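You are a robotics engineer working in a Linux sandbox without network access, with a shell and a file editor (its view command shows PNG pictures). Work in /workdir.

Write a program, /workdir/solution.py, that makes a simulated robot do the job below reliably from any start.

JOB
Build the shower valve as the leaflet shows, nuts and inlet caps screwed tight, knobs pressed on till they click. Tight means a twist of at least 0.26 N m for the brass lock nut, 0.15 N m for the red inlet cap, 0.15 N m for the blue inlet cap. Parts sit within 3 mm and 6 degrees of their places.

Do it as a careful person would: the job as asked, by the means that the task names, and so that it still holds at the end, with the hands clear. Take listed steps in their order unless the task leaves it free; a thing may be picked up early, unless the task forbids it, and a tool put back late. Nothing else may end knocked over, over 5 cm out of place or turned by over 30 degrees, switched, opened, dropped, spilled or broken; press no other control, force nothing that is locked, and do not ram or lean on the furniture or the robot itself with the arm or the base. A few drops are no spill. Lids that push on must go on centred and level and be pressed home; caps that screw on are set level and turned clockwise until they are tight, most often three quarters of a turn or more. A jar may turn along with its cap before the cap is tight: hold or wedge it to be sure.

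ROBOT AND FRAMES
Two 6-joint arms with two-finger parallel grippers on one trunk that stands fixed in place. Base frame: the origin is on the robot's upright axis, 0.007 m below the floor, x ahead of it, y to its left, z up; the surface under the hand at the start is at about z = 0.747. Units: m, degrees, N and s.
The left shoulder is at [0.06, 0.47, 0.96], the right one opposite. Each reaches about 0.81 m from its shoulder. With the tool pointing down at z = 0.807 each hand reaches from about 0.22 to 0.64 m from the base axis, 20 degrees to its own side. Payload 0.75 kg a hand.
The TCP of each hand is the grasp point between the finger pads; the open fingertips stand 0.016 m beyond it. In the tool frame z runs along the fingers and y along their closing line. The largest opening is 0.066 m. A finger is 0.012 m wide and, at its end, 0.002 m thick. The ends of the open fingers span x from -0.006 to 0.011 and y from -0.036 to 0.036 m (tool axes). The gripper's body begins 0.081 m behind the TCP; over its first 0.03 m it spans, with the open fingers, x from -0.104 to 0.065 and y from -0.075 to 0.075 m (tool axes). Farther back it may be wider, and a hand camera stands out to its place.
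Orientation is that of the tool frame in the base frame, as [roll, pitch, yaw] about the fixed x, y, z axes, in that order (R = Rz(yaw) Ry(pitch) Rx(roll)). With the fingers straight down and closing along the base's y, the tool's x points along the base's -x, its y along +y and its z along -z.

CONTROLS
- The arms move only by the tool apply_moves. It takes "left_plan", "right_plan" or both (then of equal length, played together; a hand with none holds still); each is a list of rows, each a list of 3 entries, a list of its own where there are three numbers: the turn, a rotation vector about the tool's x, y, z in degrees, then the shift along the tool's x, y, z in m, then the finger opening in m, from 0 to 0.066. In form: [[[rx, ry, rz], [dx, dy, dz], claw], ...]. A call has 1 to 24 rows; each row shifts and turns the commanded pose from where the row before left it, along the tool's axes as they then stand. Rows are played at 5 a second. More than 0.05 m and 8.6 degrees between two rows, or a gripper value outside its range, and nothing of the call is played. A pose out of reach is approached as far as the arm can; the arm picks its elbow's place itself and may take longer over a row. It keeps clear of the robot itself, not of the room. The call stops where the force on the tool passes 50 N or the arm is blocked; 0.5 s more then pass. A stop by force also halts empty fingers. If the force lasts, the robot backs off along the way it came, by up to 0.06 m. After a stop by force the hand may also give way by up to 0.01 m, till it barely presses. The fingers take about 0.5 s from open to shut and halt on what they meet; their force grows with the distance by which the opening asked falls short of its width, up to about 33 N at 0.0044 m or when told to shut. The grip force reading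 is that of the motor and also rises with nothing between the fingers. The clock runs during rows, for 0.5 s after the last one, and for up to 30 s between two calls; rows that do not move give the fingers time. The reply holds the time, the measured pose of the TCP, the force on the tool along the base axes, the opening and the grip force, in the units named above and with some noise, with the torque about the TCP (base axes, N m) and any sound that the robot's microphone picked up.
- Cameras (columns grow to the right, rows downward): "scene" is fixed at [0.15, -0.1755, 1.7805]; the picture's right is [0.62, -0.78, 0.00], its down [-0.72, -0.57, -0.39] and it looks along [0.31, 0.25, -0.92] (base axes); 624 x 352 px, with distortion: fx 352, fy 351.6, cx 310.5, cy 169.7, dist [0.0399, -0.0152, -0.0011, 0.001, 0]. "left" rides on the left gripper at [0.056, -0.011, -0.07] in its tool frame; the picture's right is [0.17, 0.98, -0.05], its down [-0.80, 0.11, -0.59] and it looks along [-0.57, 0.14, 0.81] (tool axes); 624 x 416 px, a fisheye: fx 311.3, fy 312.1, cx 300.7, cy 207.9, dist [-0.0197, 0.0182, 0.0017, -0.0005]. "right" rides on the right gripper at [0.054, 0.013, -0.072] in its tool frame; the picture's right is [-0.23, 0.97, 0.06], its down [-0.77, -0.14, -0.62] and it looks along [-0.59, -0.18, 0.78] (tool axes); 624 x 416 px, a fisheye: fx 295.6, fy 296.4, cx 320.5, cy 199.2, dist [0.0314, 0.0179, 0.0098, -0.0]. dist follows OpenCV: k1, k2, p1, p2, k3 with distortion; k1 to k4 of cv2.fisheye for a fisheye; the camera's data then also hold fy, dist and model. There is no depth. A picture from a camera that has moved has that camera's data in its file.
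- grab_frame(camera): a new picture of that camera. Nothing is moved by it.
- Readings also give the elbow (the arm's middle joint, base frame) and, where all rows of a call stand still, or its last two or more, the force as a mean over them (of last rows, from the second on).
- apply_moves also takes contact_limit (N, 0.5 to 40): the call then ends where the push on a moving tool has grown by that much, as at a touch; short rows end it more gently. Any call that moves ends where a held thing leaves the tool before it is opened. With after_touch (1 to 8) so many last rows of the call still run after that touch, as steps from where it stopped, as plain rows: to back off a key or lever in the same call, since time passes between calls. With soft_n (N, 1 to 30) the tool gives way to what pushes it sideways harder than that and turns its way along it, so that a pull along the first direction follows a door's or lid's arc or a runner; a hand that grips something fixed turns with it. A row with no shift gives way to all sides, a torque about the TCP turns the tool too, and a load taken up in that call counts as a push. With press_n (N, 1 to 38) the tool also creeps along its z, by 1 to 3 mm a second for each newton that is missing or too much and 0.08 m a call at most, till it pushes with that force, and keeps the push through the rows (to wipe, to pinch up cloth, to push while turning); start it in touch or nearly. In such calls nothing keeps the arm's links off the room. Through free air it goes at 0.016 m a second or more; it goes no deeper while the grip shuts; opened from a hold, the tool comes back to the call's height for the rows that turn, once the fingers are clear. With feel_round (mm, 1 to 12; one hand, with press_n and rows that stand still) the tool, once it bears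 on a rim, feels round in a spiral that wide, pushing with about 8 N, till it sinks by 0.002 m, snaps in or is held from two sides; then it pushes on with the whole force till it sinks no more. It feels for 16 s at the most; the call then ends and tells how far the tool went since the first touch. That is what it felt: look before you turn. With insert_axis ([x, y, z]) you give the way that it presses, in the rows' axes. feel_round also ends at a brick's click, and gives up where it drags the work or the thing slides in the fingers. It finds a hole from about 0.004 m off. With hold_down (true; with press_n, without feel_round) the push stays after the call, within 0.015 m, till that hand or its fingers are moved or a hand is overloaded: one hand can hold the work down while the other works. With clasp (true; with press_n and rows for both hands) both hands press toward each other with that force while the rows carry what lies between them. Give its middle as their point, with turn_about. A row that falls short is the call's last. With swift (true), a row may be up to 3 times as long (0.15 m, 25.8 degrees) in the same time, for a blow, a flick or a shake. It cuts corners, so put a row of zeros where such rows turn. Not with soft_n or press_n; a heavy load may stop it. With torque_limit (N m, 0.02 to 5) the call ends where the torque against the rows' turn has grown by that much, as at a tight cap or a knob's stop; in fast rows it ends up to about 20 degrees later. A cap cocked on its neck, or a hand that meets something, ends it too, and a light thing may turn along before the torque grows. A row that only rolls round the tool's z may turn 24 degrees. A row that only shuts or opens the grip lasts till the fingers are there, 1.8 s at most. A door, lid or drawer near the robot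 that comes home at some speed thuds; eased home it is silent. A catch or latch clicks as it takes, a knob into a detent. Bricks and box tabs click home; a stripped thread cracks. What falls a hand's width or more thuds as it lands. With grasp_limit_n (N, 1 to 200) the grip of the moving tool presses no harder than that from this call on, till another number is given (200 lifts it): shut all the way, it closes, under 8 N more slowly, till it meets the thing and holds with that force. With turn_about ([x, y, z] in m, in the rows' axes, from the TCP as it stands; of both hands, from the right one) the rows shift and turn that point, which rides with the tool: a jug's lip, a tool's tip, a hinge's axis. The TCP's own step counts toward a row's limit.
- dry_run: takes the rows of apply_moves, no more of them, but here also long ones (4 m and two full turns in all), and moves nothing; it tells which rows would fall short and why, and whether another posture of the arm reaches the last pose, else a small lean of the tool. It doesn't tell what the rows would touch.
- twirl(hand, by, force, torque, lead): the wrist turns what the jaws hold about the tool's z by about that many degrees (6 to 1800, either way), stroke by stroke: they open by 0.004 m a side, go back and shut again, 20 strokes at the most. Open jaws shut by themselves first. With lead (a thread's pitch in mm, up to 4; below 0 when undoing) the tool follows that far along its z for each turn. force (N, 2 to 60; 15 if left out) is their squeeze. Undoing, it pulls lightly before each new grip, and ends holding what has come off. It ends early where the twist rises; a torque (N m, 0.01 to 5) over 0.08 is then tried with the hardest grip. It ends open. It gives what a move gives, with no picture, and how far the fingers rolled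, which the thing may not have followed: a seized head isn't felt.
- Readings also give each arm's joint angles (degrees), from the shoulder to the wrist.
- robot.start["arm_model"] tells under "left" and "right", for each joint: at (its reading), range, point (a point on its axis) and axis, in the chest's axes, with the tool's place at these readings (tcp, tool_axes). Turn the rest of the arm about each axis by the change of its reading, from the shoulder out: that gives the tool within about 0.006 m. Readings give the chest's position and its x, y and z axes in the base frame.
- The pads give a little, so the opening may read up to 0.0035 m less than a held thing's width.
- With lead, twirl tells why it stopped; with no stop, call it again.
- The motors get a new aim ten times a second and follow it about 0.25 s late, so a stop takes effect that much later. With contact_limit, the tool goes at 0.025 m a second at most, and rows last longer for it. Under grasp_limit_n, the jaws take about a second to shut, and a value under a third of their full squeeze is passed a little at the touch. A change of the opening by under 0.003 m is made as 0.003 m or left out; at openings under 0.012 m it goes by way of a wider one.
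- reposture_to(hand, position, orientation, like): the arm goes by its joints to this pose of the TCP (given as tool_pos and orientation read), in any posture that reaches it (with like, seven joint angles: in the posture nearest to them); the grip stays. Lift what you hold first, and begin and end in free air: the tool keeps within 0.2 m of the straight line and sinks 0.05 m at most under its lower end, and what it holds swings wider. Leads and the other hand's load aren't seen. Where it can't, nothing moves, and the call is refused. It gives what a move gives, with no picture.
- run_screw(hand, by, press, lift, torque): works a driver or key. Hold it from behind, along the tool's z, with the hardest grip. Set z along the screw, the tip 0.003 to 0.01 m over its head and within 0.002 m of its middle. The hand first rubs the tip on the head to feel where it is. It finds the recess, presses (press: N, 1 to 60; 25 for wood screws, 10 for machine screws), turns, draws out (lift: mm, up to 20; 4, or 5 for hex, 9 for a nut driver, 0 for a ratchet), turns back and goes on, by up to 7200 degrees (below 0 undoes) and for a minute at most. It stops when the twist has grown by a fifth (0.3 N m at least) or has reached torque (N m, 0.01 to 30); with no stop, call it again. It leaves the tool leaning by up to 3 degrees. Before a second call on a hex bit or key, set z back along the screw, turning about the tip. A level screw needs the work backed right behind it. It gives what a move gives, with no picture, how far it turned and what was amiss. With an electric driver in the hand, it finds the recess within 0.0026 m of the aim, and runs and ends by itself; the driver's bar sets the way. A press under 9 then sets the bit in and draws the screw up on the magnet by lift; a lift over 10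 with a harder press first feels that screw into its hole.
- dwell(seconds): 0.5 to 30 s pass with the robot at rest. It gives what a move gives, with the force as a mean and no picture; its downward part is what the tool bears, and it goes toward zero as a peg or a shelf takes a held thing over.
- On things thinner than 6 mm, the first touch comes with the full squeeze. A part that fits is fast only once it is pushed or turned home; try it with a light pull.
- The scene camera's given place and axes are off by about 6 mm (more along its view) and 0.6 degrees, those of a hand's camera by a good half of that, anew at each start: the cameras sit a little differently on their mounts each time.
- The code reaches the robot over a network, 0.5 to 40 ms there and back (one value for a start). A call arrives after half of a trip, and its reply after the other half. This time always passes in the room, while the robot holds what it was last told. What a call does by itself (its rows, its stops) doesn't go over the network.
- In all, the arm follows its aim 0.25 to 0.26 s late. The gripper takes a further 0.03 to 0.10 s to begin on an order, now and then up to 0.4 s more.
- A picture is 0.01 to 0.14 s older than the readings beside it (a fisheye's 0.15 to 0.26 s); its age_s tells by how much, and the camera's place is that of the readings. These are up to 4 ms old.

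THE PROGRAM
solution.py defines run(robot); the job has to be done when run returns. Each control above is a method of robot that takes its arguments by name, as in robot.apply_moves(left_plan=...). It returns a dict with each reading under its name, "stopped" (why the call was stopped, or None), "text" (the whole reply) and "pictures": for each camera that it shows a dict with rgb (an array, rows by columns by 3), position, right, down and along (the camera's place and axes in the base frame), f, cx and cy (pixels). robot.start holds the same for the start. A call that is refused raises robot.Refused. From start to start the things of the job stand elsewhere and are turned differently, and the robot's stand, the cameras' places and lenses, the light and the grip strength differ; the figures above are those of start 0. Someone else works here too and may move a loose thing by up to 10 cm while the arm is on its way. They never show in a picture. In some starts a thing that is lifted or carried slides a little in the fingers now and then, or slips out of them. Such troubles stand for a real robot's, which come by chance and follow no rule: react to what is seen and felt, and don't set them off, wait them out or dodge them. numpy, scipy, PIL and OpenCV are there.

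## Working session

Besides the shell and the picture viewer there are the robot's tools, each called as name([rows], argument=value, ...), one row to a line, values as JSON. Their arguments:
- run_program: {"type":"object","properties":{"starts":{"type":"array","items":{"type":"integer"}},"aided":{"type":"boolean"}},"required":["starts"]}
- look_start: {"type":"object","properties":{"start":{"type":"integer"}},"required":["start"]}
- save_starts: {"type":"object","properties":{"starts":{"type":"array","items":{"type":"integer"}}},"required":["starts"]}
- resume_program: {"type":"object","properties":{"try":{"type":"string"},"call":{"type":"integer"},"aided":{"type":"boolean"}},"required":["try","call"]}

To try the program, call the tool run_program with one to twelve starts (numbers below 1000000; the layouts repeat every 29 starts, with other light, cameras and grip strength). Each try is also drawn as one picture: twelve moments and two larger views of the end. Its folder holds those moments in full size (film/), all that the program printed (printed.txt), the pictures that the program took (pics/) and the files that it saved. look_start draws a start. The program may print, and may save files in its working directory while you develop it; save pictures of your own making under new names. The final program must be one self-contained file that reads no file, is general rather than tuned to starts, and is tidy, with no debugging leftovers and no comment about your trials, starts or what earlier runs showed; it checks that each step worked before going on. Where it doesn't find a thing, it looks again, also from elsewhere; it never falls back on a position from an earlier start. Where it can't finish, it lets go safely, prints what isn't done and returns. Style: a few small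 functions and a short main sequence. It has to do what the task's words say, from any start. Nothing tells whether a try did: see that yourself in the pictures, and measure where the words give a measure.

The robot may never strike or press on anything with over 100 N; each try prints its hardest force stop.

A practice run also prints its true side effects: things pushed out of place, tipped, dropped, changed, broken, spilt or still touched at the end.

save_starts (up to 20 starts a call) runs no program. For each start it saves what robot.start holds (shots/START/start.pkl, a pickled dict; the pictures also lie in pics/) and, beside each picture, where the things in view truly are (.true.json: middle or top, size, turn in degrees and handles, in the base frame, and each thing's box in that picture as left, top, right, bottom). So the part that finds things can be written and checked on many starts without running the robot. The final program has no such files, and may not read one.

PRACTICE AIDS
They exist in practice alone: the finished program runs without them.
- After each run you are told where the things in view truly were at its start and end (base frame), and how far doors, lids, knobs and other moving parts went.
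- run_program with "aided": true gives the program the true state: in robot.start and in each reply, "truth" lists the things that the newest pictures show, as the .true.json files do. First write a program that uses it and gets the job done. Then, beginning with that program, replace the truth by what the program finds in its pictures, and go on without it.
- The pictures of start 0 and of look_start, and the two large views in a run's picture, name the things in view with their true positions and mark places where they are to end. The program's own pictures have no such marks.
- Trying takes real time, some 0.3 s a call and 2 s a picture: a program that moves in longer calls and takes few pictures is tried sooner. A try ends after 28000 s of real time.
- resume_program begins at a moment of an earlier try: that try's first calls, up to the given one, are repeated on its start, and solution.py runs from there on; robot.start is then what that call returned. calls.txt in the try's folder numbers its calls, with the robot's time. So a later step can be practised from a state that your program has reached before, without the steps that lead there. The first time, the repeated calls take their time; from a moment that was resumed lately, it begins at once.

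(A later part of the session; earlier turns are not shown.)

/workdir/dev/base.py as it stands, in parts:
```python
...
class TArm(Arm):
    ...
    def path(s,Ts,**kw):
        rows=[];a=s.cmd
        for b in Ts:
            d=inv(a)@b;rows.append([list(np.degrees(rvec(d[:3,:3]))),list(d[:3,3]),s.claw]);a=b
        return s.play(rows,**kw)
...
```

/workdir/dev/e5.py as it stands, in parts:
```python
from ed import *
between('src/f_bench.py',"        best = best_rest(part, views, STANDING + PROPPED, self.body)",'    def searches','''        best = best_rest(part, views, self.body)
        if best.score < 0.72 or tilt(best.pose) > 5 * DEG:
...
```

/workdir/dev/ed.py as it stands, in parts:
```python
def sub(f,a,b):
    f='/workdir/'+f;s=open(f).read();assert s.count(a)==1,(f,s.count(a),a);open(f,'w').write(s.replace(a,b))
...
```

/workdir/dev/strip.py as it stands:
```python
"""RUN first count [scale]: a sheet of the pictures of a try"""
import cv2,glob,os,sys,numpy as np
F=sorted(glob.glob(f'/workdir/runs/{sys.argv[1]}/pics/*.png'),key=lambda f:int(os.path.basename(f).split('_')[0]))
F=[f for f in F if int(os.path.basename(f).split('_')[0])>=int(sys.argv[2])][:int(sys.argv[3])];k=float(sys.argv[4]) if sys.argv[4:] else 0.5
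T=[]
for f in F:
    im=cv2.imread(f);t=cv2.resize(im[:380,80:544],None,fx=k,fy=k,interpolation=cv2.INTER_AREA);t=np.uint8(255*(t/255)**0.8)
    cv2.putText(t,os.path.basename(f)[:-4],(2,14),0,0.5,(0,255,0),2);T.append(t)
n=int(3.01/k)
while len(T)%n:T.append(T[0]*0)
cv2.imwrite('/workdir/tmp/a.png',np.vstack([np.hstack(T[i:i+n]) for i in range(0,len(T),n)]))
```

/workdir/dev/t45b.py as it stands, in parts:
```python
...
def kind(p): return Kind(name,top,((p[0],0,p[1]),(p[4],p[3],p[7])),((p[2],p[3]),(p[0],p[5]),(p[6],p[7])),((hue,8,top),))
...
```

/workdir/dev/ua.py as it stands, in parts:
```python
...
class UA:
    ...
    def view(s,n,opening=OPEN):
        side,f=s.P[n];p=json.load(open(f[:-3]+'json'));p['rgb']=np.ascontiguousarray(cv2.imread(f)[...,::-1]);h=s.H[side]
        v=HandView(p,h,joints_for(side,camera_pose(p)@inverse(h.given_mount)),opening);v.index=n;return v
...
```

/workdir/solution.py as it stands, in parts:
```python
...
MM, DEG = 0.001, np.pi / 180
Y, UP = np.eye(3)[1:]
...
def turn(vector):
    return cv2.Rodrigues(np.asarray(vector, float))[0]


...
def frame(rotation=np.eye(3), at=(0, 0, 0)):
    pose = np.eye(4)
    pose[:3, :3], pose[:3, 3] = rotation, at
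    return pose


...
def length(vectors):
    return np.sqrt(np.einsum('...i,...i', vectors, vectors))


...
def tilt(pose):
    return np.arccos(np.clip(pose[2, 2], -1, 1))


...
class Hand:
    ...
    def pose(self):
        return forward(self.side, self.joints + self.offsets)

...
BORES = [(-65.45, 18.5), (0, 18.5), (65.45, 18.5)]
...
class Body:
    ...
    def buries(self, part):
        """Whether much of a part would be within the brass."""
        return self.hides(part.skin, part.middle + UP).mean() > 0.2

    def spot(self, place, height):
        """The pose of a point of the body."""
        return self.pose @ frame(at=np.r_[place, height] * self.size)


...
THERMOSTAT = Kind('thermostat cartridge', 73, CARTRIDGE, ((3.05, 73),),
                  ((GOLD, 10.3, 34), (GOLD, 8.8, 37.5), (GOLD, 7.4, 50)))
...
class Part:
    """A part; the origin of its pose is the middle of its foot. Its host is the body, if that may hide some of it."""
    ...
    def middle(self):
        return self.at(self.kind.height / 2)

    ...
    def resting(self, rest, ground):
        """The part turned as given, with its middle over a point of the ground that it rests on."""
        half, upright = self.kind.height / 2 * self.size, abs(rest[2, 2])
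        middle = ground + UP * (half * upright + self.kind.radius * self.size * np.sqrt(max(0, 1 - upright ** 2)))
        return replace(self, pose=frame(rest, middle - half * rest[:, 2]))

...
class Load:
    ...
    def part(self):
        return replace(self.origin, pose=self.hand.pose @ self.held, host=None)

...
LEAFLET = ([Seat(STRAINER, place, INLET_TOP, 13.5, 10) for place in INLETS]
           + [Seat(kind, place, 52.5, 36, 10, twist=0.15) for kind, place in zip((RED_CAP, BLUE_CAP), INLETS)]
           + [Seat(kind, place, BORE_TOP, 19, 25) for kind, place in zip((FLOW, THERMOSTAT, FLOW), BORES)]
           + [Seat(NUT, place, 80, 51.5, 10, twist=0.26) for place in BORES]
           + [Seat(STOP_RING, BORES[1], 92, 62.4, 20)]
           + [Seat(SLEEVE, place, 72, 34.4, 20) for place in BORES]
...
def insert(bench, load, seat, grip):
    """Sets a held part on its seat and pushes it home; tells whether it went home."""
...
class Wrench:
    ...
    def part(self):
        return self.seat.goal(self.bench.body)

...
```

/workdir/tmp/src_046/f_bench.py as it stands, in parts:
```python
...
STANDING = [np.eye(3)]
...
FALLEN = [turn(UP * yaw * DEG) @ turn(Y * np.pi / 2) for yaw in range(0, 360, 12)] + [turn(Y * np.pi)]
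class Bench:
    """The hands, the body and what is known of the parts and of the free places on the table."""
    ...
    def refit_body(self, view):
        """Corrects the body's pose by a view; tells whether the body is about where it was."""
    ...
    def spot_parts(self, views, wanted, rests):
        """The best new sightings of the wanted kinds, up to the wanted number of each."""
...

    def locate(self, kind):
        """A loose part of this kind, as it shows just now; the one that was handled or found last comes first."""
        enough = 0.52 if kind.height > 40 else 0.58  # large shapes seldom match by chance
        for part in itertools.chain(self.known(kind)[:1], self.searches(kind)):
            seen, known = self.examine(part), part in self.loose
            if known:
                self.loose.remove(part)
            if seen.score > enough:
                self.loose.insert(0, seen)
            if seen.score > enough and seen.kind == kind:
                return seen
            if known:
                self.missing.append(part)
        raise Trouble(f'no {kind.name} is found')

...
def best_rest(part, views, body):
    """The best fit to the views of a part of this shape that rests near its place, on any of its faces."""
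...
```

run_program(starts=[127,128,129,132,134,152,153,154,155,168,182,184])

```text
start 127: the program ran to its end; ended at 3355 s after 2203 calls; force stops 0; side effects: none; picture: runs/047_start127/film.png
truly, at the start (base frame, m): shower valve body middle [0.396, -0.068, 0.76], turned -168.0 degrees; flow cartridge middle [0.634, 0.317, 0.769], turned -110.0 degrees; chrome sleeve middle [0.493, -0.255, 0.763], turned -136.0 degrees; trim ring middle [0.304, -0.221, 0.745], turned -35.0 degrees; thermostat cartridge middle [0.481, 0.299, 0.778], turned -98.0 degrees; chrome sleeve middle [0.587, -0.338, 0.754], turned -150.0 degrees; trim ring middle [0.289, -0.342, 0.745], turned -63.0 degrees; flow cartridge middle [0.515, 0.293, 0.778], turned -177.0 degrees; chrome sleeve middle [0.463, -0.424, 0.763], turned 90.0 degrees; trim ring middle [0.261, -0.407, 0.745], turned 173.0 degrees; temperature stop ring middle [0.377, 0.239, 0.746], turned 90.0 degrees; inlet strainer middle [0.312, 0.25, 0.76], turned 63.0 degrees; inlet strainer middle [0.374, 0.382, 0.752], turned 19.0 degrees; brass lock nut middle [0.426, 0.166, 0.748], turned -159.0 degrees; flow knob middle [0.367, -0.212, 0.754], turned 142.0 degrees; brass lock nut middle [0.297, 0.356, 0.744], turned -149.0 degrees
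truly, at the end (base frame, m): shower valve body middle [0.396, -0.068, 0.76], turned -169.0 degrees; flow cartridge middle [0.335, -0.099, 0.788], turned -165.0 degrees; chrome sleeve middle [0.466, -0.073, 0.788], turned -119.0 degrees; trim ring middle [0.465, -0.074, 0.792], turned -27.0 degrees; thermostat cartridge middle [0.4, -0.086, 0.788], turned 178.0 degrees; chrome sleeve middle [0.399, -0.087, 0.788], turned -121.0 degrees; trim ring middle [0.399, -0.087, 0.792], turned -100.0 degrees; flow cartridge middle [0.465, -0.074, 0.788], turned -105.0 degrees; chrome sleeve middle [0.335, -0.098, 0.788], turned 134.0 degrees; trim ring middle [0.335, -0.098, 0.792], turned -171.0 degrees; temperature stop ring middle [0.4, -0.086, 0.8], turned -143.0 degrees; brass lock nut middle [0.4, -0.086, 0.787], turned 56.0 degrees; flow knob middle [0.465, -0.074, 0.825], turned 147.0 degrees; brass lock nut middle [0.335, -0.099, 0.787], turned 124.0 degrees; temperature knob middle [0.4, -0.086, 0.829], turned -17.0 degrees; brass lock nut middle [0.465, -0.074, 0.787], turned -11.0 degrees

start 128: the program ran to its end; ended at 3259 s after 2137 calls; force stops 0; side effects: none; picture: runs/047_start128/film.png
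truly, at the start (base frame, m): shower valve body middle [0.473, 0.03, 0.774], turned 164.0 degrees; flow cartridge middle [0.577, 0.42, 0.793], turned 126.0 degrees; chrome sleeve middle [0.538, -0.188, 0.777], turned 16.0 degrees; trim ring middle [0.327, -0.17, 0.758], turned -95.0 degrees; thermostat cartridge middle [0.609, 0.335, 0.793], turned -17.0 degrees; chrome sleeve middle [0.586, -0.391, 0.767], turned -48.0 degrees; trim ring middle [0.322, -0.253, 0.758], turned 54.0 degrees; flow cartridge middle [0.585, 0.214, 0.793], turned -98.0 degrees; chrome sleeve middle [0.49, -0.469, 0.767], turned 64.0 degrees; trim ring middle [0.269, -0.37, 0.754], turned 53.0 degrees; temperature stop ring middle [0.396, 0.294, 0.758], turned 21.0 degrees; inlet strainer middle [0.472, 0.358, 0.774], turned -120.0 degrees; inlet strainer middle [0.503, 0.298, 0.774], turned 128.0 degrees; brass lock nut middle [0.53, 0.376, 0.761], turned -126.0 degrees; flow knob middle [0.412, -0.249, 0.767], turned -95.0 degrees; brass lock nut middle [0.408, 0.194, 0.761], turned 66.0 degrees
truly, at the end (base frame, m): shower valve body middle [0.457, 0.044, 0.774], turned 162.0 degrees; flow cartridge middle [0.383, 0.046, 0.804], turned 77.0 degrees; chrome sleeve middle [0.52, 0.003, 0.804], turned 39.0 degrees; trim ring middle [0.52, 0.003, 0.808], turned 101.0 degrees; thermostat cartridge middle [0.451, 0.025, 0.804], turned -35.0 degrees; chrome sleeve middle [0.451, 0.024, 0.804], turned -6.0 degrees; trim ring middle [0.45, 0.025, 0.808], turned -146.0 degrees; flow cartridge middle [0.519, 0.003, 0.804], turned -122.0 degrees; chrome sleeve middle [0.383, 0.046, 0.804], turned 100.0 degrees; trim ring middle [0.383, 0.046, 0.808], turned -135.0 degrees; temperature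 stop ring middle [0.452, 0.024, 0.817], turned 118.0 degrees; brass lock nut middle [0.451, 0.025, 0.803], turned 52.0 degrees; flow knob middle [0.519, 0.003, 0.844], turned -31.0 degrees; brass lock nut middle [0.519, 0.003, 0.803], turned -173.0 degrees; temperature knob middle [0.451, 0.025, 0.848], turned -116.0 degrees; brass lock nut middle [0.383, 0.046, 0.803], turned 54.0 degrees
Trying again: the thermostat cartridge does not go home.

start 129: the program ran to its end; ended at 3067 s after 2045 calls; force stops 0; side effects: none; picture: runs/047_start129/film.png
truly, at the start (base frame, m): shower valve body middle [0.43, 0.037, 0.775], turned -135.0 degrees; flow cartridge middle [0.533, 0.339, 0.794], turned -91.0 degrees; chrome sleeve middle [0.545, -0.134, 0.778], turned 61.0 degrees; trim ring middle [0.368, -0.171, 0.759], turned 25.0 degrees; thermostat cartridge middle [0.661, 0.442, 0.785], turned -157.0 degrees; chrome sleeve middle [0.56, -0.231, 0.778], turned -127.0 degrees; trim ring middle [0.38, -0.266, 0.759], turned 6.0 degrees; flow cartridge middle [0.628, 0.372, 0.785], turned -97.0 degrees; chrome sleeve middle [0.622, -0.3, 0.778], turned 148.0 degrees; trim ring middle [0.408, -0.34, 0.759], turned -5.0 degrees; temperature stop ring middle [0.436, 0.226, 0.759], turned 52.0 degrees; inlet strainer middle [0.393, 0.429, 0.775], turned 116.0 degrees; inlet strainer middle [0.331, 0.267, 0.775], turned -91.0 degrees; brass lock nut middle [0.48, 0.412, 0.762], turned 7.0 degrees; flow knob middle [0.476, -0.269, 0.768], turned 139.0 degrees; brass lock nut middle [0.387, 0.314, 0.762], turned -117.0 degrees
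truly, at the end (base frame, m): shower valve body middle [0.429, 0.042, 0.775], turned -135.0 degrees; flow cartridge middle [0.393, -0.024, 0.805], turned -130.0 degrees; chrome sleeve middle [0.494, 0.078, 0.805], turned 113.0 degrees; trim ring middle [0.494, 0.078, 0.809], turned 72.0 degrees; thermostat cartridge middle [0.443, 0.027, 0.805], turned 158.0 degrees; chrome sleeve middle [0.444, 0.027, 0.805], turned -104.0 degrees; trim ring middle [0.445, 0.027, 0.809], turned 76.0 degrees; flow cartridge middle [0.494, 0.078, 0.805], turned -129.0 degrees; chrome sleeve middle [0.393, -0.024, 0.805], turned -175.0 degrees; trim ring middle [0.393, -0.023, 0.809], turned 87.0 degrees; temperature stop ring middle [0.443, 0.027, 0.818], turned 35.0 degrees; brass lock nut middle [0.443, 0.027, 0.804], turned -89.0 degrees; flow knob middle [0.494, 0.078, 0.845], turned 75.0 degrees; brass lock nut middle [0.494, 0.078, 0.804], turned -178.0 degrees; temperature knob middle [0.443, 0.027, 0.849], turned 165.0 degrees; brass lock nut middle [0.393, -0.024, 0.804], turned -108.0 degrees
Trying again: the red cap no longer shows where it was.

start 132: the program ran to its end; ended at 2812 s after 1885 calls; force stops 0; side effects: none; picture: runs/047_start132/film.png
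truly, at the start (base frame, m): shower valve body middle [0.421, 0.108, 0.768], turned -98.0 degrees; flow cartridge middle [0.542, 0.431, 0.785], turned 78.0 degrees; chrome sleeve middle [0.612, -0.108, 0.771], turned 97.0 degrees; trim ring middle [0.471, -0.061, 0.754], turned -28.0 degrees; thermostat cartridge middle [0.562, 0.536, 0.777], turned 64.0 degrees; chrome sleeve middle [0.703, -0.137, 0.762], turned 13.0 degrees; trim ring middle [0.443, -0.151, 0.754], turned 146.0 degrees; flow cartridge middle [0.678, 0.424, 0.777], turned 82.0 degrees; chrome sleeve middle [0.644, -0.3, 0.762], turned -172.0 degrees; trim ring middle [0.426, -0.259, 0.75], turned 146.0 degrees; temperature stop ring middle [0.373, 0.394, 0.754], turned 179.0 degrees; inlet strainer middle [0.327, 0.299, 0.76], turned -86.0 degrees; inlet strainer middle [0.571, 0.293, 0.76], turned 102.0 degrees; brass lock nut middle [0.444, 0.515, 0.756], turned -153.0 degrees; flow knob middle [0.527, -0.148, 0.762], turned -156.0 degrees; brass lock nut middle [0.458, 0.41, 0.756], turned 42.0 degrees
truly, at the end (base frame, m): shower valve body middle [0.416, 0.116, 0.768], turned -101.0 degrees; chrome sleeve middle [0.447, 0.178, 0.796], turned 85.0 degrees; trim ring middle [0.448, 0.178, 0.799], turned -76.0 degrees; chrome sleeve middle [0.434, 0.113, 0.796], turned 66.0 degrees; trim ring middle [0.435, 0.113, 0.799], turned -105.0 degrees; chrome sleeve middle [0.422, 0.048, 0.796], turned -134.0 degrees; trim ring middle [0.421, 0.048, 0.799], turned -1.0 degrees; flow knob middle [0.447, 0.178, 0.833], turned -157.0 degrees; temperature knob middle [0.434, 0.113, 0.837], turned 69.0 degrees; flow knob middle [0.421, 0.047, 0.833], turned -91.0 degrees; red inlet cap middle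 [0.387, 0.157, 0.785], turned -40.0 degrees; blue inlet cap middle [0.374, 0.09, 0.785], turned 90.0 degrees; cartridge board middle [0.425, 0.415, 0.748], turned -99.0 degrees; folded blue t-shirt middle [0.613, -0.494, 0.771], turned -79.0 degrees; folded teal t-shirt middle [0.613, -0.502, 0.75], turned -82.0 degrees; trim board middle [0.542, -0.145, 0.744], turned -87.0 degrees

start 134: the program ran to its end; ended at 2883 s after 1919 calls; force stops 0; side effects: none; picture: runs/047_start134/film.png
truly, at the start (base frame, m): shower valve body middle [0.344, 0.028, 0.762], turned -135.0 degrees; flow cartridge middle [0.555, 0.307, 0.771], turned -109.0 degrees; chrome sleeve middle [0.397, -0.338, 0.764], turned -127.0 degrees; trim ring middle [0.281, -0.146, 0.746], turned -64.0 degrees; thermostat cartridge middle [0.634, 0.323, 0.771], turned -169.0 degrees; chrome sleeve middle [0.545, -0.31, 0.755], turned 158.0 degrees; trim ring middle [0.264, -0.251, 0.746], turned 14.0 degrees; flow cartridge middle [0.529, 0.188, 0.771], turned 41.0 degrees; chrome sleeve middle [0.512, -0.404, 0.755], turned -62.0 degrees; trim ring middle [0.265, -0.326, 0.746], turned -137.0 degrees; temperature stop ring middle [0.303, 0.338, 0.746], turned 36.0 degrees; inlet strainer middle [0.39, 0.327, 0.762], turned 79.0 degrees; inlet strainer middle [0.354, 0.284, 0.762], turned 64.0 degrees; brass lock nut middle [0.294, 0.269, 0.749], turned 149.0 degrees; flow knob middle [0.375, -0.227, 0.755], turned 71.0 degrees; brass lock nut middle [0.445, 0.318, 0.749], turned -177.0 degrees
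truly, at the end (base frame, m): shower valve body middle [0.344, 0.03, 0.762], turned -135.0 degrees; flow cartridge middle [0.406, 0.065, 0.79], turned -142.0 degrees; chrome sleeve middle [0.406, 0.064, 0.791], turned -32.0 degrees; trim ring middle [0.405, 0.064, 0.794], turned -123.0 degrees; thermostat cartridge middle [0.358, 0.016, 0.79], turned 152.0 degrees; chrome sleeve middle [0.358, 0.016, 0.791], turned -161.0 degrees; trim ring middle [0.359, 0.016, 0.794], turned 166.0 degrees; flow cartridge middle [0.309, -0.033, 0.79], turned 9.0 degrees; chrome sleeve middle [0.309, -0.032, 0.791], turned -11.0 degrees; trim ring middle [0.31, -0.032, 0.794], turned -111.0 degrees; temperature stop ring middle [0.358, 0.016, 0.803], turned 8.0 degrees; brass lock nut middle [0.309, -0.033, 0.789], turned 14.0 degrees; flow knob middle [0.309, -0.033, 0.829], turned 94.0 degrees; brass lock nut middle [0.358, 0.016, 0.789], turned 28.0 degrees; temperature knob middle [0.358, 0.016, 0.833], turned 104.0 degrees; brass lock nut middle [0.406, 0.065, 0.789], turned 60.0 degrees

start 152: the program ran to its end; ended at 3296 s after 2072 calls; force stops 0; side effects: none; picture: runs/047_start152/film.png
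truly, at the start (base frame, m): shower valve body middle [0.543, -0.003, 0.77], turned 173.0 degrees; flow cartridge middle [0.597, 0.347, 0.788], turned 115.0 degrees; chrome sleeve middle [0.716, -0.337, 0.763], turned 167.0 degrees; trim ring middle [0.408, -0.124, 0.751], turned 153.0 degrees; thermostat cartridge middle [0.773, 0.411, 0.779], turned 97.0 degrees; chrome sleeve middle [0.497, -0.252, 0.772], turned 35.0 degrees; trim ring middle [0.393, -0.22, 0.753], turned 179.0 degrees; flow cartridge middle [0.757, 0.321, 0.779], turned 132.0 degrees; chrome sleeve middle [0.614, -0.415, 0.763], turned -160.0 degrees; trim ring middle [0.383, -0.323, 0.753], turned -169.0 degrees; temperature stop ring middle [0.506, 0.231, 0.754], turned -148.0 degrees; inlet strainer middle [0.409, 0.253, 0.77], turned 130.0 degrees; inlet strainer middle [0.405, 0.424, 0.77], turned 140.0 degrees; brass lock nut middle [0.449, 0.319, 0.756], turned 128.0 degrees; flow knob middle [0.508, -0.18, 0.762], turned -165.0 degrees; brass lock nut middle [0.549, 0.414, 0.756], turned 44.0 degrees
truly, at the end (base frame, m): shower valve body middle [0.484, 0.05, 0.77], turned -166.0 degrees; flow cartridge middle [0.559, 0.047, 0.8], turned 163.0 degrees; chrome sleeve middle [0.488, 0.029, 0.8], turned -164.0 degrees; trim ring middle [0.559, 0.047, 0.804], turned 173.0 degrees; thermostat cartridge middle [0.489, 0.03, 0.8], turned 48.0 degrees; chrome sleeve middle [0.559, 0.047, 0.8], turned 126.0 degrees; trim ring middle [0.488, 0.03, 0.804], turned -19.0 degrees; flow cartridge middle [0.419, 0.013, 0.8], turned 76.0 degrees; chrome sleeve middle [0.42, 0.013, 0.8], turned -113.0 degrees; trim ring middle [0.42, 0.014, 0.804], turned 10.0 degrees; temperature stop ring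 middle [0.488, 0.03, 0.812], turned -165.0 degrees; brass lock nut middle [0.489, 0.03, 0.798], turned -118.0 degrees; flow knob middle [0.559, 0.047, 0.84], turned 139.0 degrees; brass lock nut middle [0.419, 0.013, 0.798], turned 148.0 degrees; temperature knob middle [0.489, 0.03, 0.844], turned 144.0 degrees; brass lock nut middle [0.559, 0.047, 0.798], turned -39.0 degrees

start 153: the program ran to its end; ended at 3907 s after 2648 calls; force stops 1, the hardest at 50 N; side effects: none; picture: runs/047_start153/film.png
truly, at the start (base frame, m): shower valve body middle [0.416, 0.008, 0.779], turned 27.0 degrees; flow cartridge middle [0.604, 0.412, 0.789], turned 120.0 degrees; chrome sleeve middle [0.665, -0.25, 0.772], turned -52.0 degrees; trim ring middle [0.387, -0.16, 0.761], turned 163.0 degrees; thermostat cartridge middle [0.558, 0.459, 0.759], turned -87.0 degrees; chrome sleeve middle [0.533, -0.283, 0.781], turned -26.0 degrees; trim ring middle [0.366, -0.253, 0.761], turned 5.0 degrees; flow cartridge middle [0.501, 0.385, 0.798], turned -32.0 degrees; chrome sleeve middle [0.566, -0.366, 0.772], turned 55.0 degrees; trim ring middle [0.407, -0.386, 0.753], turned 109.0 degrees; temperature stop ring middle [0.341, 0.345, 0.763], turned -138.0 degrees; inlet strainer middle [0.271, 0.309, 0.779], turned -176.0 degrees; inlet strainer middle [0.4, 0.358, 0.779], turned 54.0 degrees; brass lock nut middle [0.414, 0.285, 0.765], turned -45.0 degrees; flow knob middle [0.443, -0.131, 0.771], turned 107.0 degrees; brass lock nut middle [0.306, 0.41, 0.765], turned -63.0 degrees
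truly, at the end (base frame, m): shower valve body middle [0.415, 0.002, 0.779], turned 25.0 degrees; flow cartridge middle [0.406, 0.021, 0.81], turned 58.0 degrees; chrome sleeve middle [0.407, 0.022, 0.81], turned -18.0 degrees; trim ring middle [0.473, 0.054, 0.814], turned -140.0 degrees; thermostat cartridge middle [0.558, 0.459, 0.759], turned -87.0 degrees; chrome sleeve middle [0.473, 0.053, 0.81], turned 41.0 degrees; trim ring middle [0.408, 0.022, 0.814], turned 4.0 degrees; flow cartridge middle [0.473, 0.052, 0.81], turned -66.0 degrees; chrome sleeve middle [0.339, -0.01, 0.81], turned 121.0 degrees; trim ring middle [0.338, -0.01, 0.814], turned 94.0 degrees; temperature stop ring middle [0.406, 0.021, 0.823], turned -166.0 degrees; brass lock nut middle [0.406, 0.021, 0.809], turned -109.0 degrees; flow knob middle [0.443, -0.131, 0.771], turned 107.0 degrees; brass lock nut middle [0.339, -0.01, 0.809], turned -139.0 degrees; temperature knob middle [0.456, -0.318, 0.775], turned -10.0 degrees; brass lock nut middle [0.473, 0.052, 0.809], turned 6.0 degrees
Trying again: the fingers have missed the thermostat cartridge.
Trying again: the fingers have missed the thermostat cartridge.
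Trying again: the fingers have missed the thermostat cartridge.
Trying again: the fingers have missed the thermostat cartridge.
Trying again: the flow knob does not click.
Trying again: the flow knob does not click.
Trying again: the flow knob does not click.
Trying again: the flow knob does not click.
Trying again: the flow knob does not click.
Trying again: the flow knob does not click.
Trying again: the flow knob does not click.
Trying again: the flow knob does not click.
Trying again: the flow knob does not click.
Trying again: the flow knob does not click.
Stopped: the flow knob is not fitted. Not done: flow knob, temperature knob, flow knob

start 154: the program ran to its end; ended at 3012 s after 1956 calls; force stops 0; side effects: none; picture: runs/047_start154/film.png
truly, at the start (base frame, m): shower valve body middle [0.386, -0.086, 0.766], turned -15.0 degrees; flow cartridge middle [0.552, 0.217, 0.783], turned -92.0 degrees; chrome sleeve middle [0.585, -0.443, 0.76], turned -169.0 degrees; trim ring middle [0.305, -0.237, 0.749], turned -144.0 degrees; thermostat cartridge middle [0.517, 0.187, 0.783], turned -144.0 degrees; chrome sleeve middle [0.537, -0.289, 0.766], turned -2.0 degrees; trim ring middle [0.29, -0.367, 0.752], turned -161.0 degrees; flow cartridge middle [0.607, 0.188, 0.775], turned 36.0 degrees; chrome sleeve middle [0.405, -0.527, 0.765], turned 61.0 degrees; trim ring middle [0.285, -0.441, 0.752], turned 71.0 degrees; temperature stop ring middle [0.456, 0.139, 0.752], turned -123.0 degrees; inlet strainer middle [0.353, 0.196, 0.766], turned -42.0 degrees; inlet strainer middle [0.499, 0.128, 0.766], turned 0.0 degrees; brass lock nut middle [0.473, 0.3, 0.754], turned 144.0 degrees; flow knob middle [0.367, -0.365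, 0.761], turned 66.0 degrees; brass lock nut middle [0.38, 0.322, 0.754], turned -23.0 degrees
truly, at the end (base frame, m): shower valve body middle [0.384, -0.089, 0.766], turned -14.0 degrees; flow cartridge middle [0.452, -0.087, 0.794], turned -92.0 degrees; chrome sleeve middle [0.389, -0.071, 0.794], turned -141.0 degrees; trim ring middle [0.451, -0.087, 0.797], turned 126.0 degrees; thermostat cartridge middle [0.388, -0.071, 0.794], turned 178.0 degrees; chrome sleeve middle [0.452, -0.087, 0.794], turned 20.0 degrees; trim ring middle [0.389, -0.071, 0.797], turned -171.0 degrees; flow cartridge middle [0.325, -0.056, 0.794], turned -6.0 degrees; chrome sleeve middle [0.326, -0.056, 0.794], turned -152.0 degrees; trim ring middle [0.326, -0.056, 0.797], turned 62.0 degrees; temperature stop ring middle [0.388, -0.071, 0.805], turned -140.0 degrees; brass lock nut middle [0.325, -0.056, 0.793], turned 90.0 degrees; flow knob middle [0.452, -0.087, 0.83], turned 80.0 degrees; brass lock nut middle [0.388, -0.071, 0.792], turned -2.0 degrees; temperature knob middle [0.388, -0.071, 0.834], turned -150.0 degrees; brass lock nut middle [0.452, -0.087, 0.792], turned 61.0 degrees

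start 155: the program ran to its end; ended at 3160 s after 2043 calls; force stops 0; side effects: none; picture: runs/047_start155/film.png
truly, at the start (base frame, m): shower valve body middle [0.426, -0.038, 0.779], turned -119.0 degrees; flow cartridge middle [0.653, 0.304, 0.797], turned 60.0 degrees; chrome sleeve middle [0.518, -0.237, 0.781], turned -62.0 degrees; trim ring middle [0.352, -0.204, 0.762], turned -149.0 degrees; thermostat cartridge middle [0.639, 0.196, 0.797], turned 102.0 degrees; chrome sleeve middle [0.527, -0.391, 0.781], turned -133.0 degrees; trim ring middle [0.352, -0.302, 0.762], turned 70.0 degrees; flow cartridge middle [0.754, 0.183, 0.788], turned -83.0 degrees; chrome sleeve middle [0.51, -0.518, 0.772], turned -74.0 degrees; trim ring middle [0.319, -0.413, 0.762], turned 49.0 degrees; temperature stop ring middle [0.488, 0.208, 0.763], turned 176.0 degrees; inlet strainer middle [0.466, 0.313, 0.779], turned -2.0 degrees; inlet strainer middle [0.502, 0.108, 0.77], turned -163.0 degrees; brass lock nut middle [0.575, 0.333, 0.766], turned -110.0 degrees; flow knob middle [0.444, -0.221, 0.771], turned -9.0 degrees; brass lock nut middle [0.561, 0.258, 0.766], turned -10.0 degrees
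truly, at the end (base frame, m): shower valve body middle [0.424, -0.038, 0.779], turned -118.0 degrees; flow cartridge middle [0.474, 0.014, 0.808], turned 30.0 degrees; chrome sleeve middle [0.474, 0.014, 0.808], turned -41.0 degrees; trim ring middle [0.475, 0.014, 0.812], turned -91.0 degrees; thermostat cartridge middle [0.441, -0.048, 0.808], turned 74.0 degrees; chrome sleeve middle [0.442, -0.048, 0.808], turned -95.0 degrees; trim ring middle [0.443, -0.048, 0.812], turned 88.0 degrees; flow cartridge middle [0.409, -0.11, 0.808], turned -88.0 degrees; chrome sleeve middle [0.409, -0.11, 0.808], turned -22.0 degrees; trim ring middle [0.41, -0.11, 0.812], turned 82.0 degrees; temperature stop ring middle [0.442, -0.048, 0.82], turned 154.0 degrees; brass lock nut middle [0.474, 0.014, 0.807], turned 13.0 degrees; flow knob middle [0.474, 0.014, 0.847], turned 37.0 degrees; brass lock nut middle [0.441, -0.048, 0.807], turned 105.0 degrees; temperature knob middle [0.441, -0.048, 0.851], turned -38.0 degrees; brass lock nut middle [0.409, -0.11, 0.807], turned 109.0 degrees

start 168: the program ran to its end; ended at 3111 s after 1983 calls; force stops 0; side effects: none; picture: runs/047_start168/film.png
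truly, at the start (base frame, m): shower valve body middle [0.443, 0.016, 0.767], turned -73.0 degrees; flow cartridge middle [0.495, 0.294, 0.786], turned 41.0 degrees; chrome sleeve middle [0.736, -0.253, 0.761], turned -94.0 degrees; trim ring middle [0.374, -0.197, 0.75], turned -160.0 degrees; thermostat cartridge middle [0.512, 0.416, 0.786], turned 70.0 degrees; chrome sleeve middle [0.579, -0.15, 0.769], turned -150.0 degrees; trim ring middle [0.4, -0.275, 0.75], turned 65.0 degrees; flow cartridge middle [0.624, 0.301, 0.747], turned -76.0 degrees; chrome sleeve middle [0.566, -0.339, 0.769], turned -67.0 degrees; trim ring middle [0.368, -0.412, 0.746], turned -85.0 degrees; temperature stop ring middle [0.383, 0.175, 0.751], turned 17.0 degrees; inlet strainer middle [0.5, 0.213, 0.767], turned 139.0 degrees; inlet strainer middle [0.308, 0.255, 0.767], turned -117.0 degrees; brass lock nut middle [0.436, 0.374, 0.754], turned -13.0 degrees; flow knob middle [0.477, -0.182, 0.759], turned 81.0 degrees; brass lock nut middle [0.427, 0.227, 0.754], turned 103.0 degrees
truly, at the end (base frame, m): shower valve body middle [0.44, 0.014, 0.767], turned -74.0 degrees; flow cartridge middle [0.44, 0.09, 0.798], turned 17.0 degrees; chrome sleeve middle [0.48, -0.05, 0.798], turned -38.0 degrees; trim ring middle [0.439, 0.09, 0.802], turned 15.0 degrees; thermostat cartridge middle [0.46, 0.02, 0.798], turned 28.0 degrees; chrome sleeve middle [0.439, 0.09, 0.798], turned -115.0 degrees; trim ring middle [0.46, 0.021, 0.802], turned -75.0 degrees; flow cartridge middle [0.481, -0.05, 0.798], turned -80.0 degrees; chrome sleeve middle [0.46, 0.02, 0.798], turned -29.0 degrees; trim ring middle [0.481, -0.049, 0.802], turned 79.0 degrees; temperature stop ring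 middle [0.46, 0.02, 0.811], turned 31.0 degrees; brass lock nut middle [0.44, 0.09, 0.796], turned 61.0 degrees; flow knob middle [0.44, 0.09, 0.839], turned 33.0 degrees; brass lock nut middle [0.46, 0.02, 0.796], turned 178.0 degrees; temperature knob middle [0.46, 0.02, 0.843], turned 129.0 degrees; brass lock nut middle [0.481, -0.05, 0.796], turned -140.0 degrees

start 182: the program ran to its end; ended at 3349 s after 2173 calls; force stops 0; side effects: none; picture: runs/047_start182/film.png
truly, at the start (base frame, m): shower valve body middle [0.416, 0.008, 0.779], turned 27.0 degrees; flow cartridge middle [0.604, 0.412, 0.789], turned 120.0 degrees; chrome sleeve middle [0.665, -0.25, 0.772], turned -52.0 degrees; trim ring middle [0.387, -0.16, 0.761], turned 163.0 degrees; thermostat cartridge middle [0.558, 0.422, 0.759], turned 97.0 degrees; chrome sleeve middle [0.533, -0.283, 0.781], turned -26.0 degrees; trim ring middle [0.366, -0.253, 0.761], turned 5.0 degrees; flow cartridge middle [0.501, 0.385, 0.798], turned -32.0 degrees; chrome sleeve middle [0.566, -0.366, 0.772], turned 55.0 degrees; trim ring middle [0.408, -0.385, 0.753], turned 110.0 degrees; temperature stop ring middle [0.341, 0.345, 0.763], turned -138.0 degrees; inlet strainer middle [0.271, 0.309, 0.779], turned -176.0 degrees; inlet strainer middle [0.4, 0.358, 0.779], turned 54.0 degrees; brass lock nut middle [0.414, 0.285, 0.765], turned -45.0 degrees; flow knob middle [0.443, -0.131, 0.771], turned 107.0 degrees; brass lock nut middle [0.306, 0.41, 0.765], turned -63.0 degrees
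truly, at the end (base frame, m): shower valve body middle [0.414, 0.006, 0.779], turned 26.0 degrees; chrome sleeve middle [0.405, 0.025, 0.81], turned -23.0 degrees; trim ring middle [0.472, 0.057, 0.814], turned -138.0 degrees; chrome sleeve middle [0.472, 0.057, 0.81], turned 42.0 degrees; trim ring middle [0.404, 0.025, 0.814], turned -43.0 degrees; flow cartridge middle [0.471, 0.057, 0.81], turned -60.0 degrees; chrome sleeve middle [0.338, -0.007, 0.81], turned 104.0 degrees; trim ring middle [0.338, -0.008, 0.814], turned 154.0 degrees; flow knob middle [0.471, 0.057, 0.851], turned 67.0 degrees; temperature knob middle [0.405, 0.025, 0.855], turned 72.0 degrees; brass lock nut middle [0.471, 0.057, 0.809], turned 13.0 degrees; flow knob middle [0.339, -0.007, 0.851], turned 75.0 degrees; red inlet cap middle [0.397, -0.046, 0.798], turned 119.0 degrees; blue inlet cap middle [0.465, -0.014, 0.798], turned 143.0 degrees; cartridge board middle [0.392, 0.31, 0.757], turned -83.0 degrees; trim board middle [0.46, -0.235, 0.752], turned -84.0 degrees
Trying again: the temperature knob does not click.

start 184: the program ran to its end; ended at 3375 s after 2167 calls; force stops 0; side effects: none; picture: runs/047_start184/film.png
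truly, at the start (base frame, m): shower valve body middle [0.426, -0.038, 0.779], turned -119.0 degrees; flow cartridge middle [0.653, 0.304, 0.797], turned 60.0 degrees; chrome sleeve middle [0.518, -0.237, 0.781], turned -62.0 degrees; trim ring middle [0.352, -0.204, 0.762], turned -149.0 degrees; thermostat cartridge middle [0.639, 0.196, 0.797], turned 102.0 degrees; chrome sleeve middle [0.527, -0.391, 0.781], turned -133.0 degrees; trim ring middle [0.352, -0.302, 0.762], turned 70.0 degrees; flow cartridge middle [0.754, 0.183, 0.788], turned -83.0 degrees; chrome sleeve middle [0.51, -0.518, 0.772], turned -74.0 degrees; trim ring middle [0.319, -0.413, 0.762], turned 49.0 degrees; temperature stop ring middle [0.488, 0.208, 0.763], turned 176.0 degrees; inlet strainer middle [0.466, 0.313, 0.779], turned -2.0 degrees; inlet strainer middle [0.502, 0.108, 0.77], turned -163.0 degrees; brass lock nut middle [0.575, 0.333, 0.766], turned -110.0 degrees; flow knob middle [0.444, -0.221, 0.771], turned -9.0 degrees; brass lock nut middle [0.561, 0.258, 0.766], turned -10.0 degrees
truly, at the end (base frame, m): shower valve body middle [0.424, -0.043, 0.779], turned -118.0 degrees; flow cartridge middle [0.409, -0.114, 0.808], turned 38.0 degrees; chrome sleeve middle [0.474, 0.01, 0.808], turned -38.0 degrees; trim ring middle [0.475, 0.011, 0.812], turned 118.0 degrees; thermostat cartridge middle [0.442, -0.052, 0.808], turned 73.0 degrees; chrome sleeve middle [0.442, -0.051, 0.808], turned -96.0 degrees; trim ring middle [0.443, -0.051, 0.812], turned 87.0 degrees; flow cartridge middle [0.474, 0.01, 0.808], turned -137.0 degrees; chrome sleeve middle [0.41, -0.114, 0.808], turned -23.0 degrees; trim ring middle [0.41, -0.113, 0.812], turned 81.0 degrees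; temperature stop ring middle [0.442, -0.052, 0.82], turned 123.0 degrees; brass lock nut middle [0.474, 0.01, 0.807], turned 11.0 degrees; flow knob middle [0.474, 0.01, 0.847], turned 7.0 degrees; brass lock nut middle [0.442, -0.052, 0.807], turned 100.0 degrees; temperature knob middle [0.442, -0.052, 0.851], turned -38.0 degrees; brass lock nut middle [0.409, -0.114, 0.807], turned -130.0 degrees
Trying again: the flow cartridge has slipped out of the fingers.
```

save_starts(starts=[153,182])

```text
shots/153: start.pkl, pics/000_scene.true.json, pics/000_right.true.json, pics/000_left.true.json
shots/182: start.pkl, pics/000_scene.true.json, pics/000_right.true.json, pics/000_left.true.json
```

```bash
cd /workdir && python dev/strip.py 047_start153 760 42 0.42; sed -n '/^class Body/,/def hides/p' src/d_body.py; sed -n '/def buries/,/^$/p;/^def beside/,/^$/p' src/d_body.py; grep -n "^PLATE\|^BLOCK\|^BORE\|^INLET" src/d_body.py
```

```text
class Body:
    """The valve body: its pose, the kit's size in metres per nominal millimetre, and what stands on it."""
    points, normals = (np.concatenate(column) for column in zip(*[outline(slab, 3) for slab in BODY_LINES]))

    def __init__(self, pose, size):
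        self.pose, self.size, self.fittings = pose, size, {}

    @property
    def slabs(self):
        return BODY_SLABS + [slab for (kind, place), height in self.fittings.items()
                             for radius, _, top in kind.drums for slab in discs([place], radius, height + top)]

    def edges(self, eye):
        eye = eye / self.size
        flank = (beside(self.points, PLATE) > -0.1) & (((eye - self.points) * self.normals).sum(1) > 0)
        shown = ~flank & ~hidden(self.points, eye, self.slabs)
        return self.points[shown] * self.size, np.cross(UP, self.normals[shown])

    def all_edges(self, eye):
        """The edges of the body together with those of its fittings."""
        edges, feet = [np.hstack(self.edges(eye))], [(kind, np.r_[at, z]) for (kind, at), z in self.fittings.items()]
        for kind, foot in feet:
            points, tangents = (column[::2] for column in kind.edges(eye / self.size - foot))
            shown = ~hidden(points + foot, eye / self.size, BODY_SLABS)
            edges.append(np.c_[(points + foot) * self.size, tangents][shown])
        edges = np.concatenate(edges)
        for kind, foot in feet:
            edges = edges[~kind.hides(edges[:, :3] / self.size - foot, eye / self.size - foot)]
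        return np.hsplit(edges, 2)

    def hides(self, points, eye):
def beside(points, slab):
    """How far points lie outside a slab, seen from above."""
    x, y, half_x, half_y, radius, _ = slab
    return np.hypot(np.maximum(abs(points[..., 0] - x) - half_x + radius, 0),
                    np.maximum(abs(points[..., 1] - y) - half_y + radius, 0)) - radius

    def buries(self, part):
        """Whether much of a part would be within the brass."""
        return self.hides(part.skin, part.middle + UP).mean() > 0.2

5:BORES = [(-65.45, 18.5), (0, 18.5), (65.45, 18.5)]
6:INLETS = [(-33.65, -35.9), (33.65, -35.9)]
7:BORE_TOP, INLET_TOP = 56, 41.3
8:PLATE, BLOCK = (0, 0, 110, 70, 11.6, 8), (0, 18.5, 91, 25.1, 12.5, 33.7)
```

View /workdir/tmp/a.png

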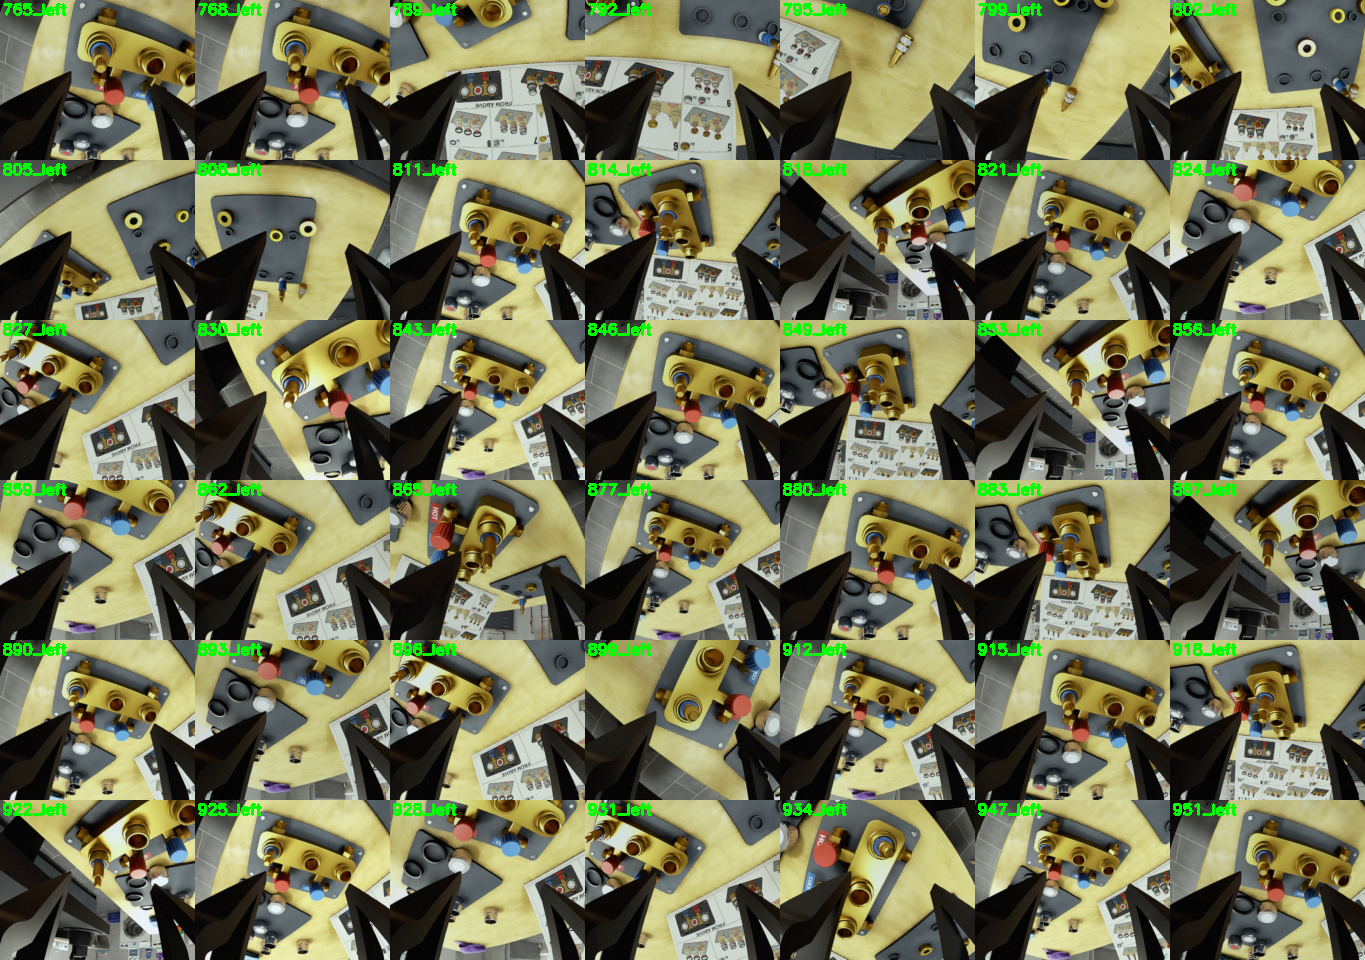

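```bash
cd /workdir && python - <<'EOF'
import sys; sys.path.insert(0,'dev')
from ed import sub
sub('src/f_bench.py','''    def locate(self, kind):
        """A loose part of this kind, as it shows just now; the one that was handled or found last comes first."""
        enough = 0.52 if kind.height > 40 else 0.58  # large shapes seldom match by chance
''','''    def credible(self, part, expected):
        """Whether a sighting is clear enough, and is not of the body or of something already fitted to it."""
        taken = [self.body.spot(place, 0)[:2, 3] for kind, place in self.body.fittings
                 if kind.drums == part.kind.drums or not expected]
        if any(length(part.middle[:2] - spot) < 25 * MM for spot in taken) or not expected and self.body.buries(part):
            return False
        return part.score > (0.52 if part.lying and part.kind.height > 40 else 0.58)

    def locate(self, kind):
        """A loose part of this kind, as it shows just now; the one that was handled or found last comes first."""
''')
sub('src/f_bench.py','''            if seen.score > enough:
                self.loose.insert(0, seen)
            if seen.score > enough and seen.kind == kind:
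                return seen
''','''            if self.credible(seen, known):
                self.loose.insert(0, seen)
                if seen.kind == kind:
                    return seen
''')
EOF
sh dev/build.sh; awk 'length>120{print FILENAME": "FNR}' solution.py; cd dev; cat > t69.py <<'EOF'
from ua import *
run=sys.argv[1];u=UA(run);b=u.body
B=Bench.__new__(Bench);B.hands=list(u.H.values());B.hand=u.H['left'];B.body=b;B.loose=[];B.failed_grips=[]
b.fittings={s.key:s.height for s in LEAFLET[:5]}
ref,scan,ex=dict(a=(768,(789,792,795,799,802,805,808),[(811,814,818),(846,849,853)]),b=(900,(920,923,926,929,932,935,938),[(942,945,949)]))['ab'['124' in run]]
B.refit_body(u.view(ref));B.refit_body(u.view(ref));seat=b.spot(BORES[0],0)[:2,3]
V=[u.view(n) for n in scan]
def rep(t,q,k=False): print(run[-3:],t,q.kind.name[:6],'%.2f t%d'%(q.score,tilt(q.pose)/DEG),(q.middle*1000).round(),'seat %.0f'%(length(q.middle[:2]-seat)/MM),'buried',b.buries(q),'credible',B.credible(q,False),B.credible(q,True))
for rests in (STANDING,FALLEN):
    for p in B.spot_parts(V,{THERMOSTAT:2},rests):
        rep('spot',p)
        if length(p.middle[:2]-seat)<0.06:
            for N in ex: p=best_rest(p,[u.view(n) for n in N],b);rep('  exam',p)
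if '124' in run:
    p=Part(THERMOSTAT,frame(),b.size).resting(turn(UP*-108*DEG)@turn(Y*np.pi/2),np.r_[.414,.361,b.pose[2,3]+5*MM]);rep('laid',best_rest(p,[u.view(n) for n in (1006,1018,1022)],b))
EOF
(python t69.py 047_start153 & python t69.py 045_start124; wait)
```

```text
1649 /workdir/solution.py
124 spot thermo 0.62 t0 [496. 384. 797.] seat 424 buried False credible True True
124 spot thermo 0.51 t6 [341.  21. 797.] seat 30 buried False credible False False
124   exam thermo 0.46 t14 [331.  -1. 793.] seat 9 buried True credible False False
124 spot thermo 0.67 t88 [560. 424. 758.] seat 488 buried False credible True True
124 spot thermo 0.51 t174 [430.  10. 798.] seat 97 buried True credible False False
124 laid thermo 0.57 t89 [409. 361. 766.] seat 377 buried False credible True True
153 spot thermo 0.61 t0 [496. 384. 799.] seat 426 buried False credible True True
153 spot thermo 0.51 t6 [341.  16. 793.] seat 27 buried True credible False False
153   exam thermo 0.55 t15 [336.  -1. 794.] seat 10 buried True credible False False
153   exam thermo 0.62 t20 [341.  -4. 792.] seat 9 buried True credible False False
153 spot thermo 0.68 t89 [554. 458. 761.] seat 517 buried False credible True True
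```

```bash
cd /workdir && cp -r src tmp/src_048 && cp solution.py tmp/solution_048.py
```

```text
(no output)
```

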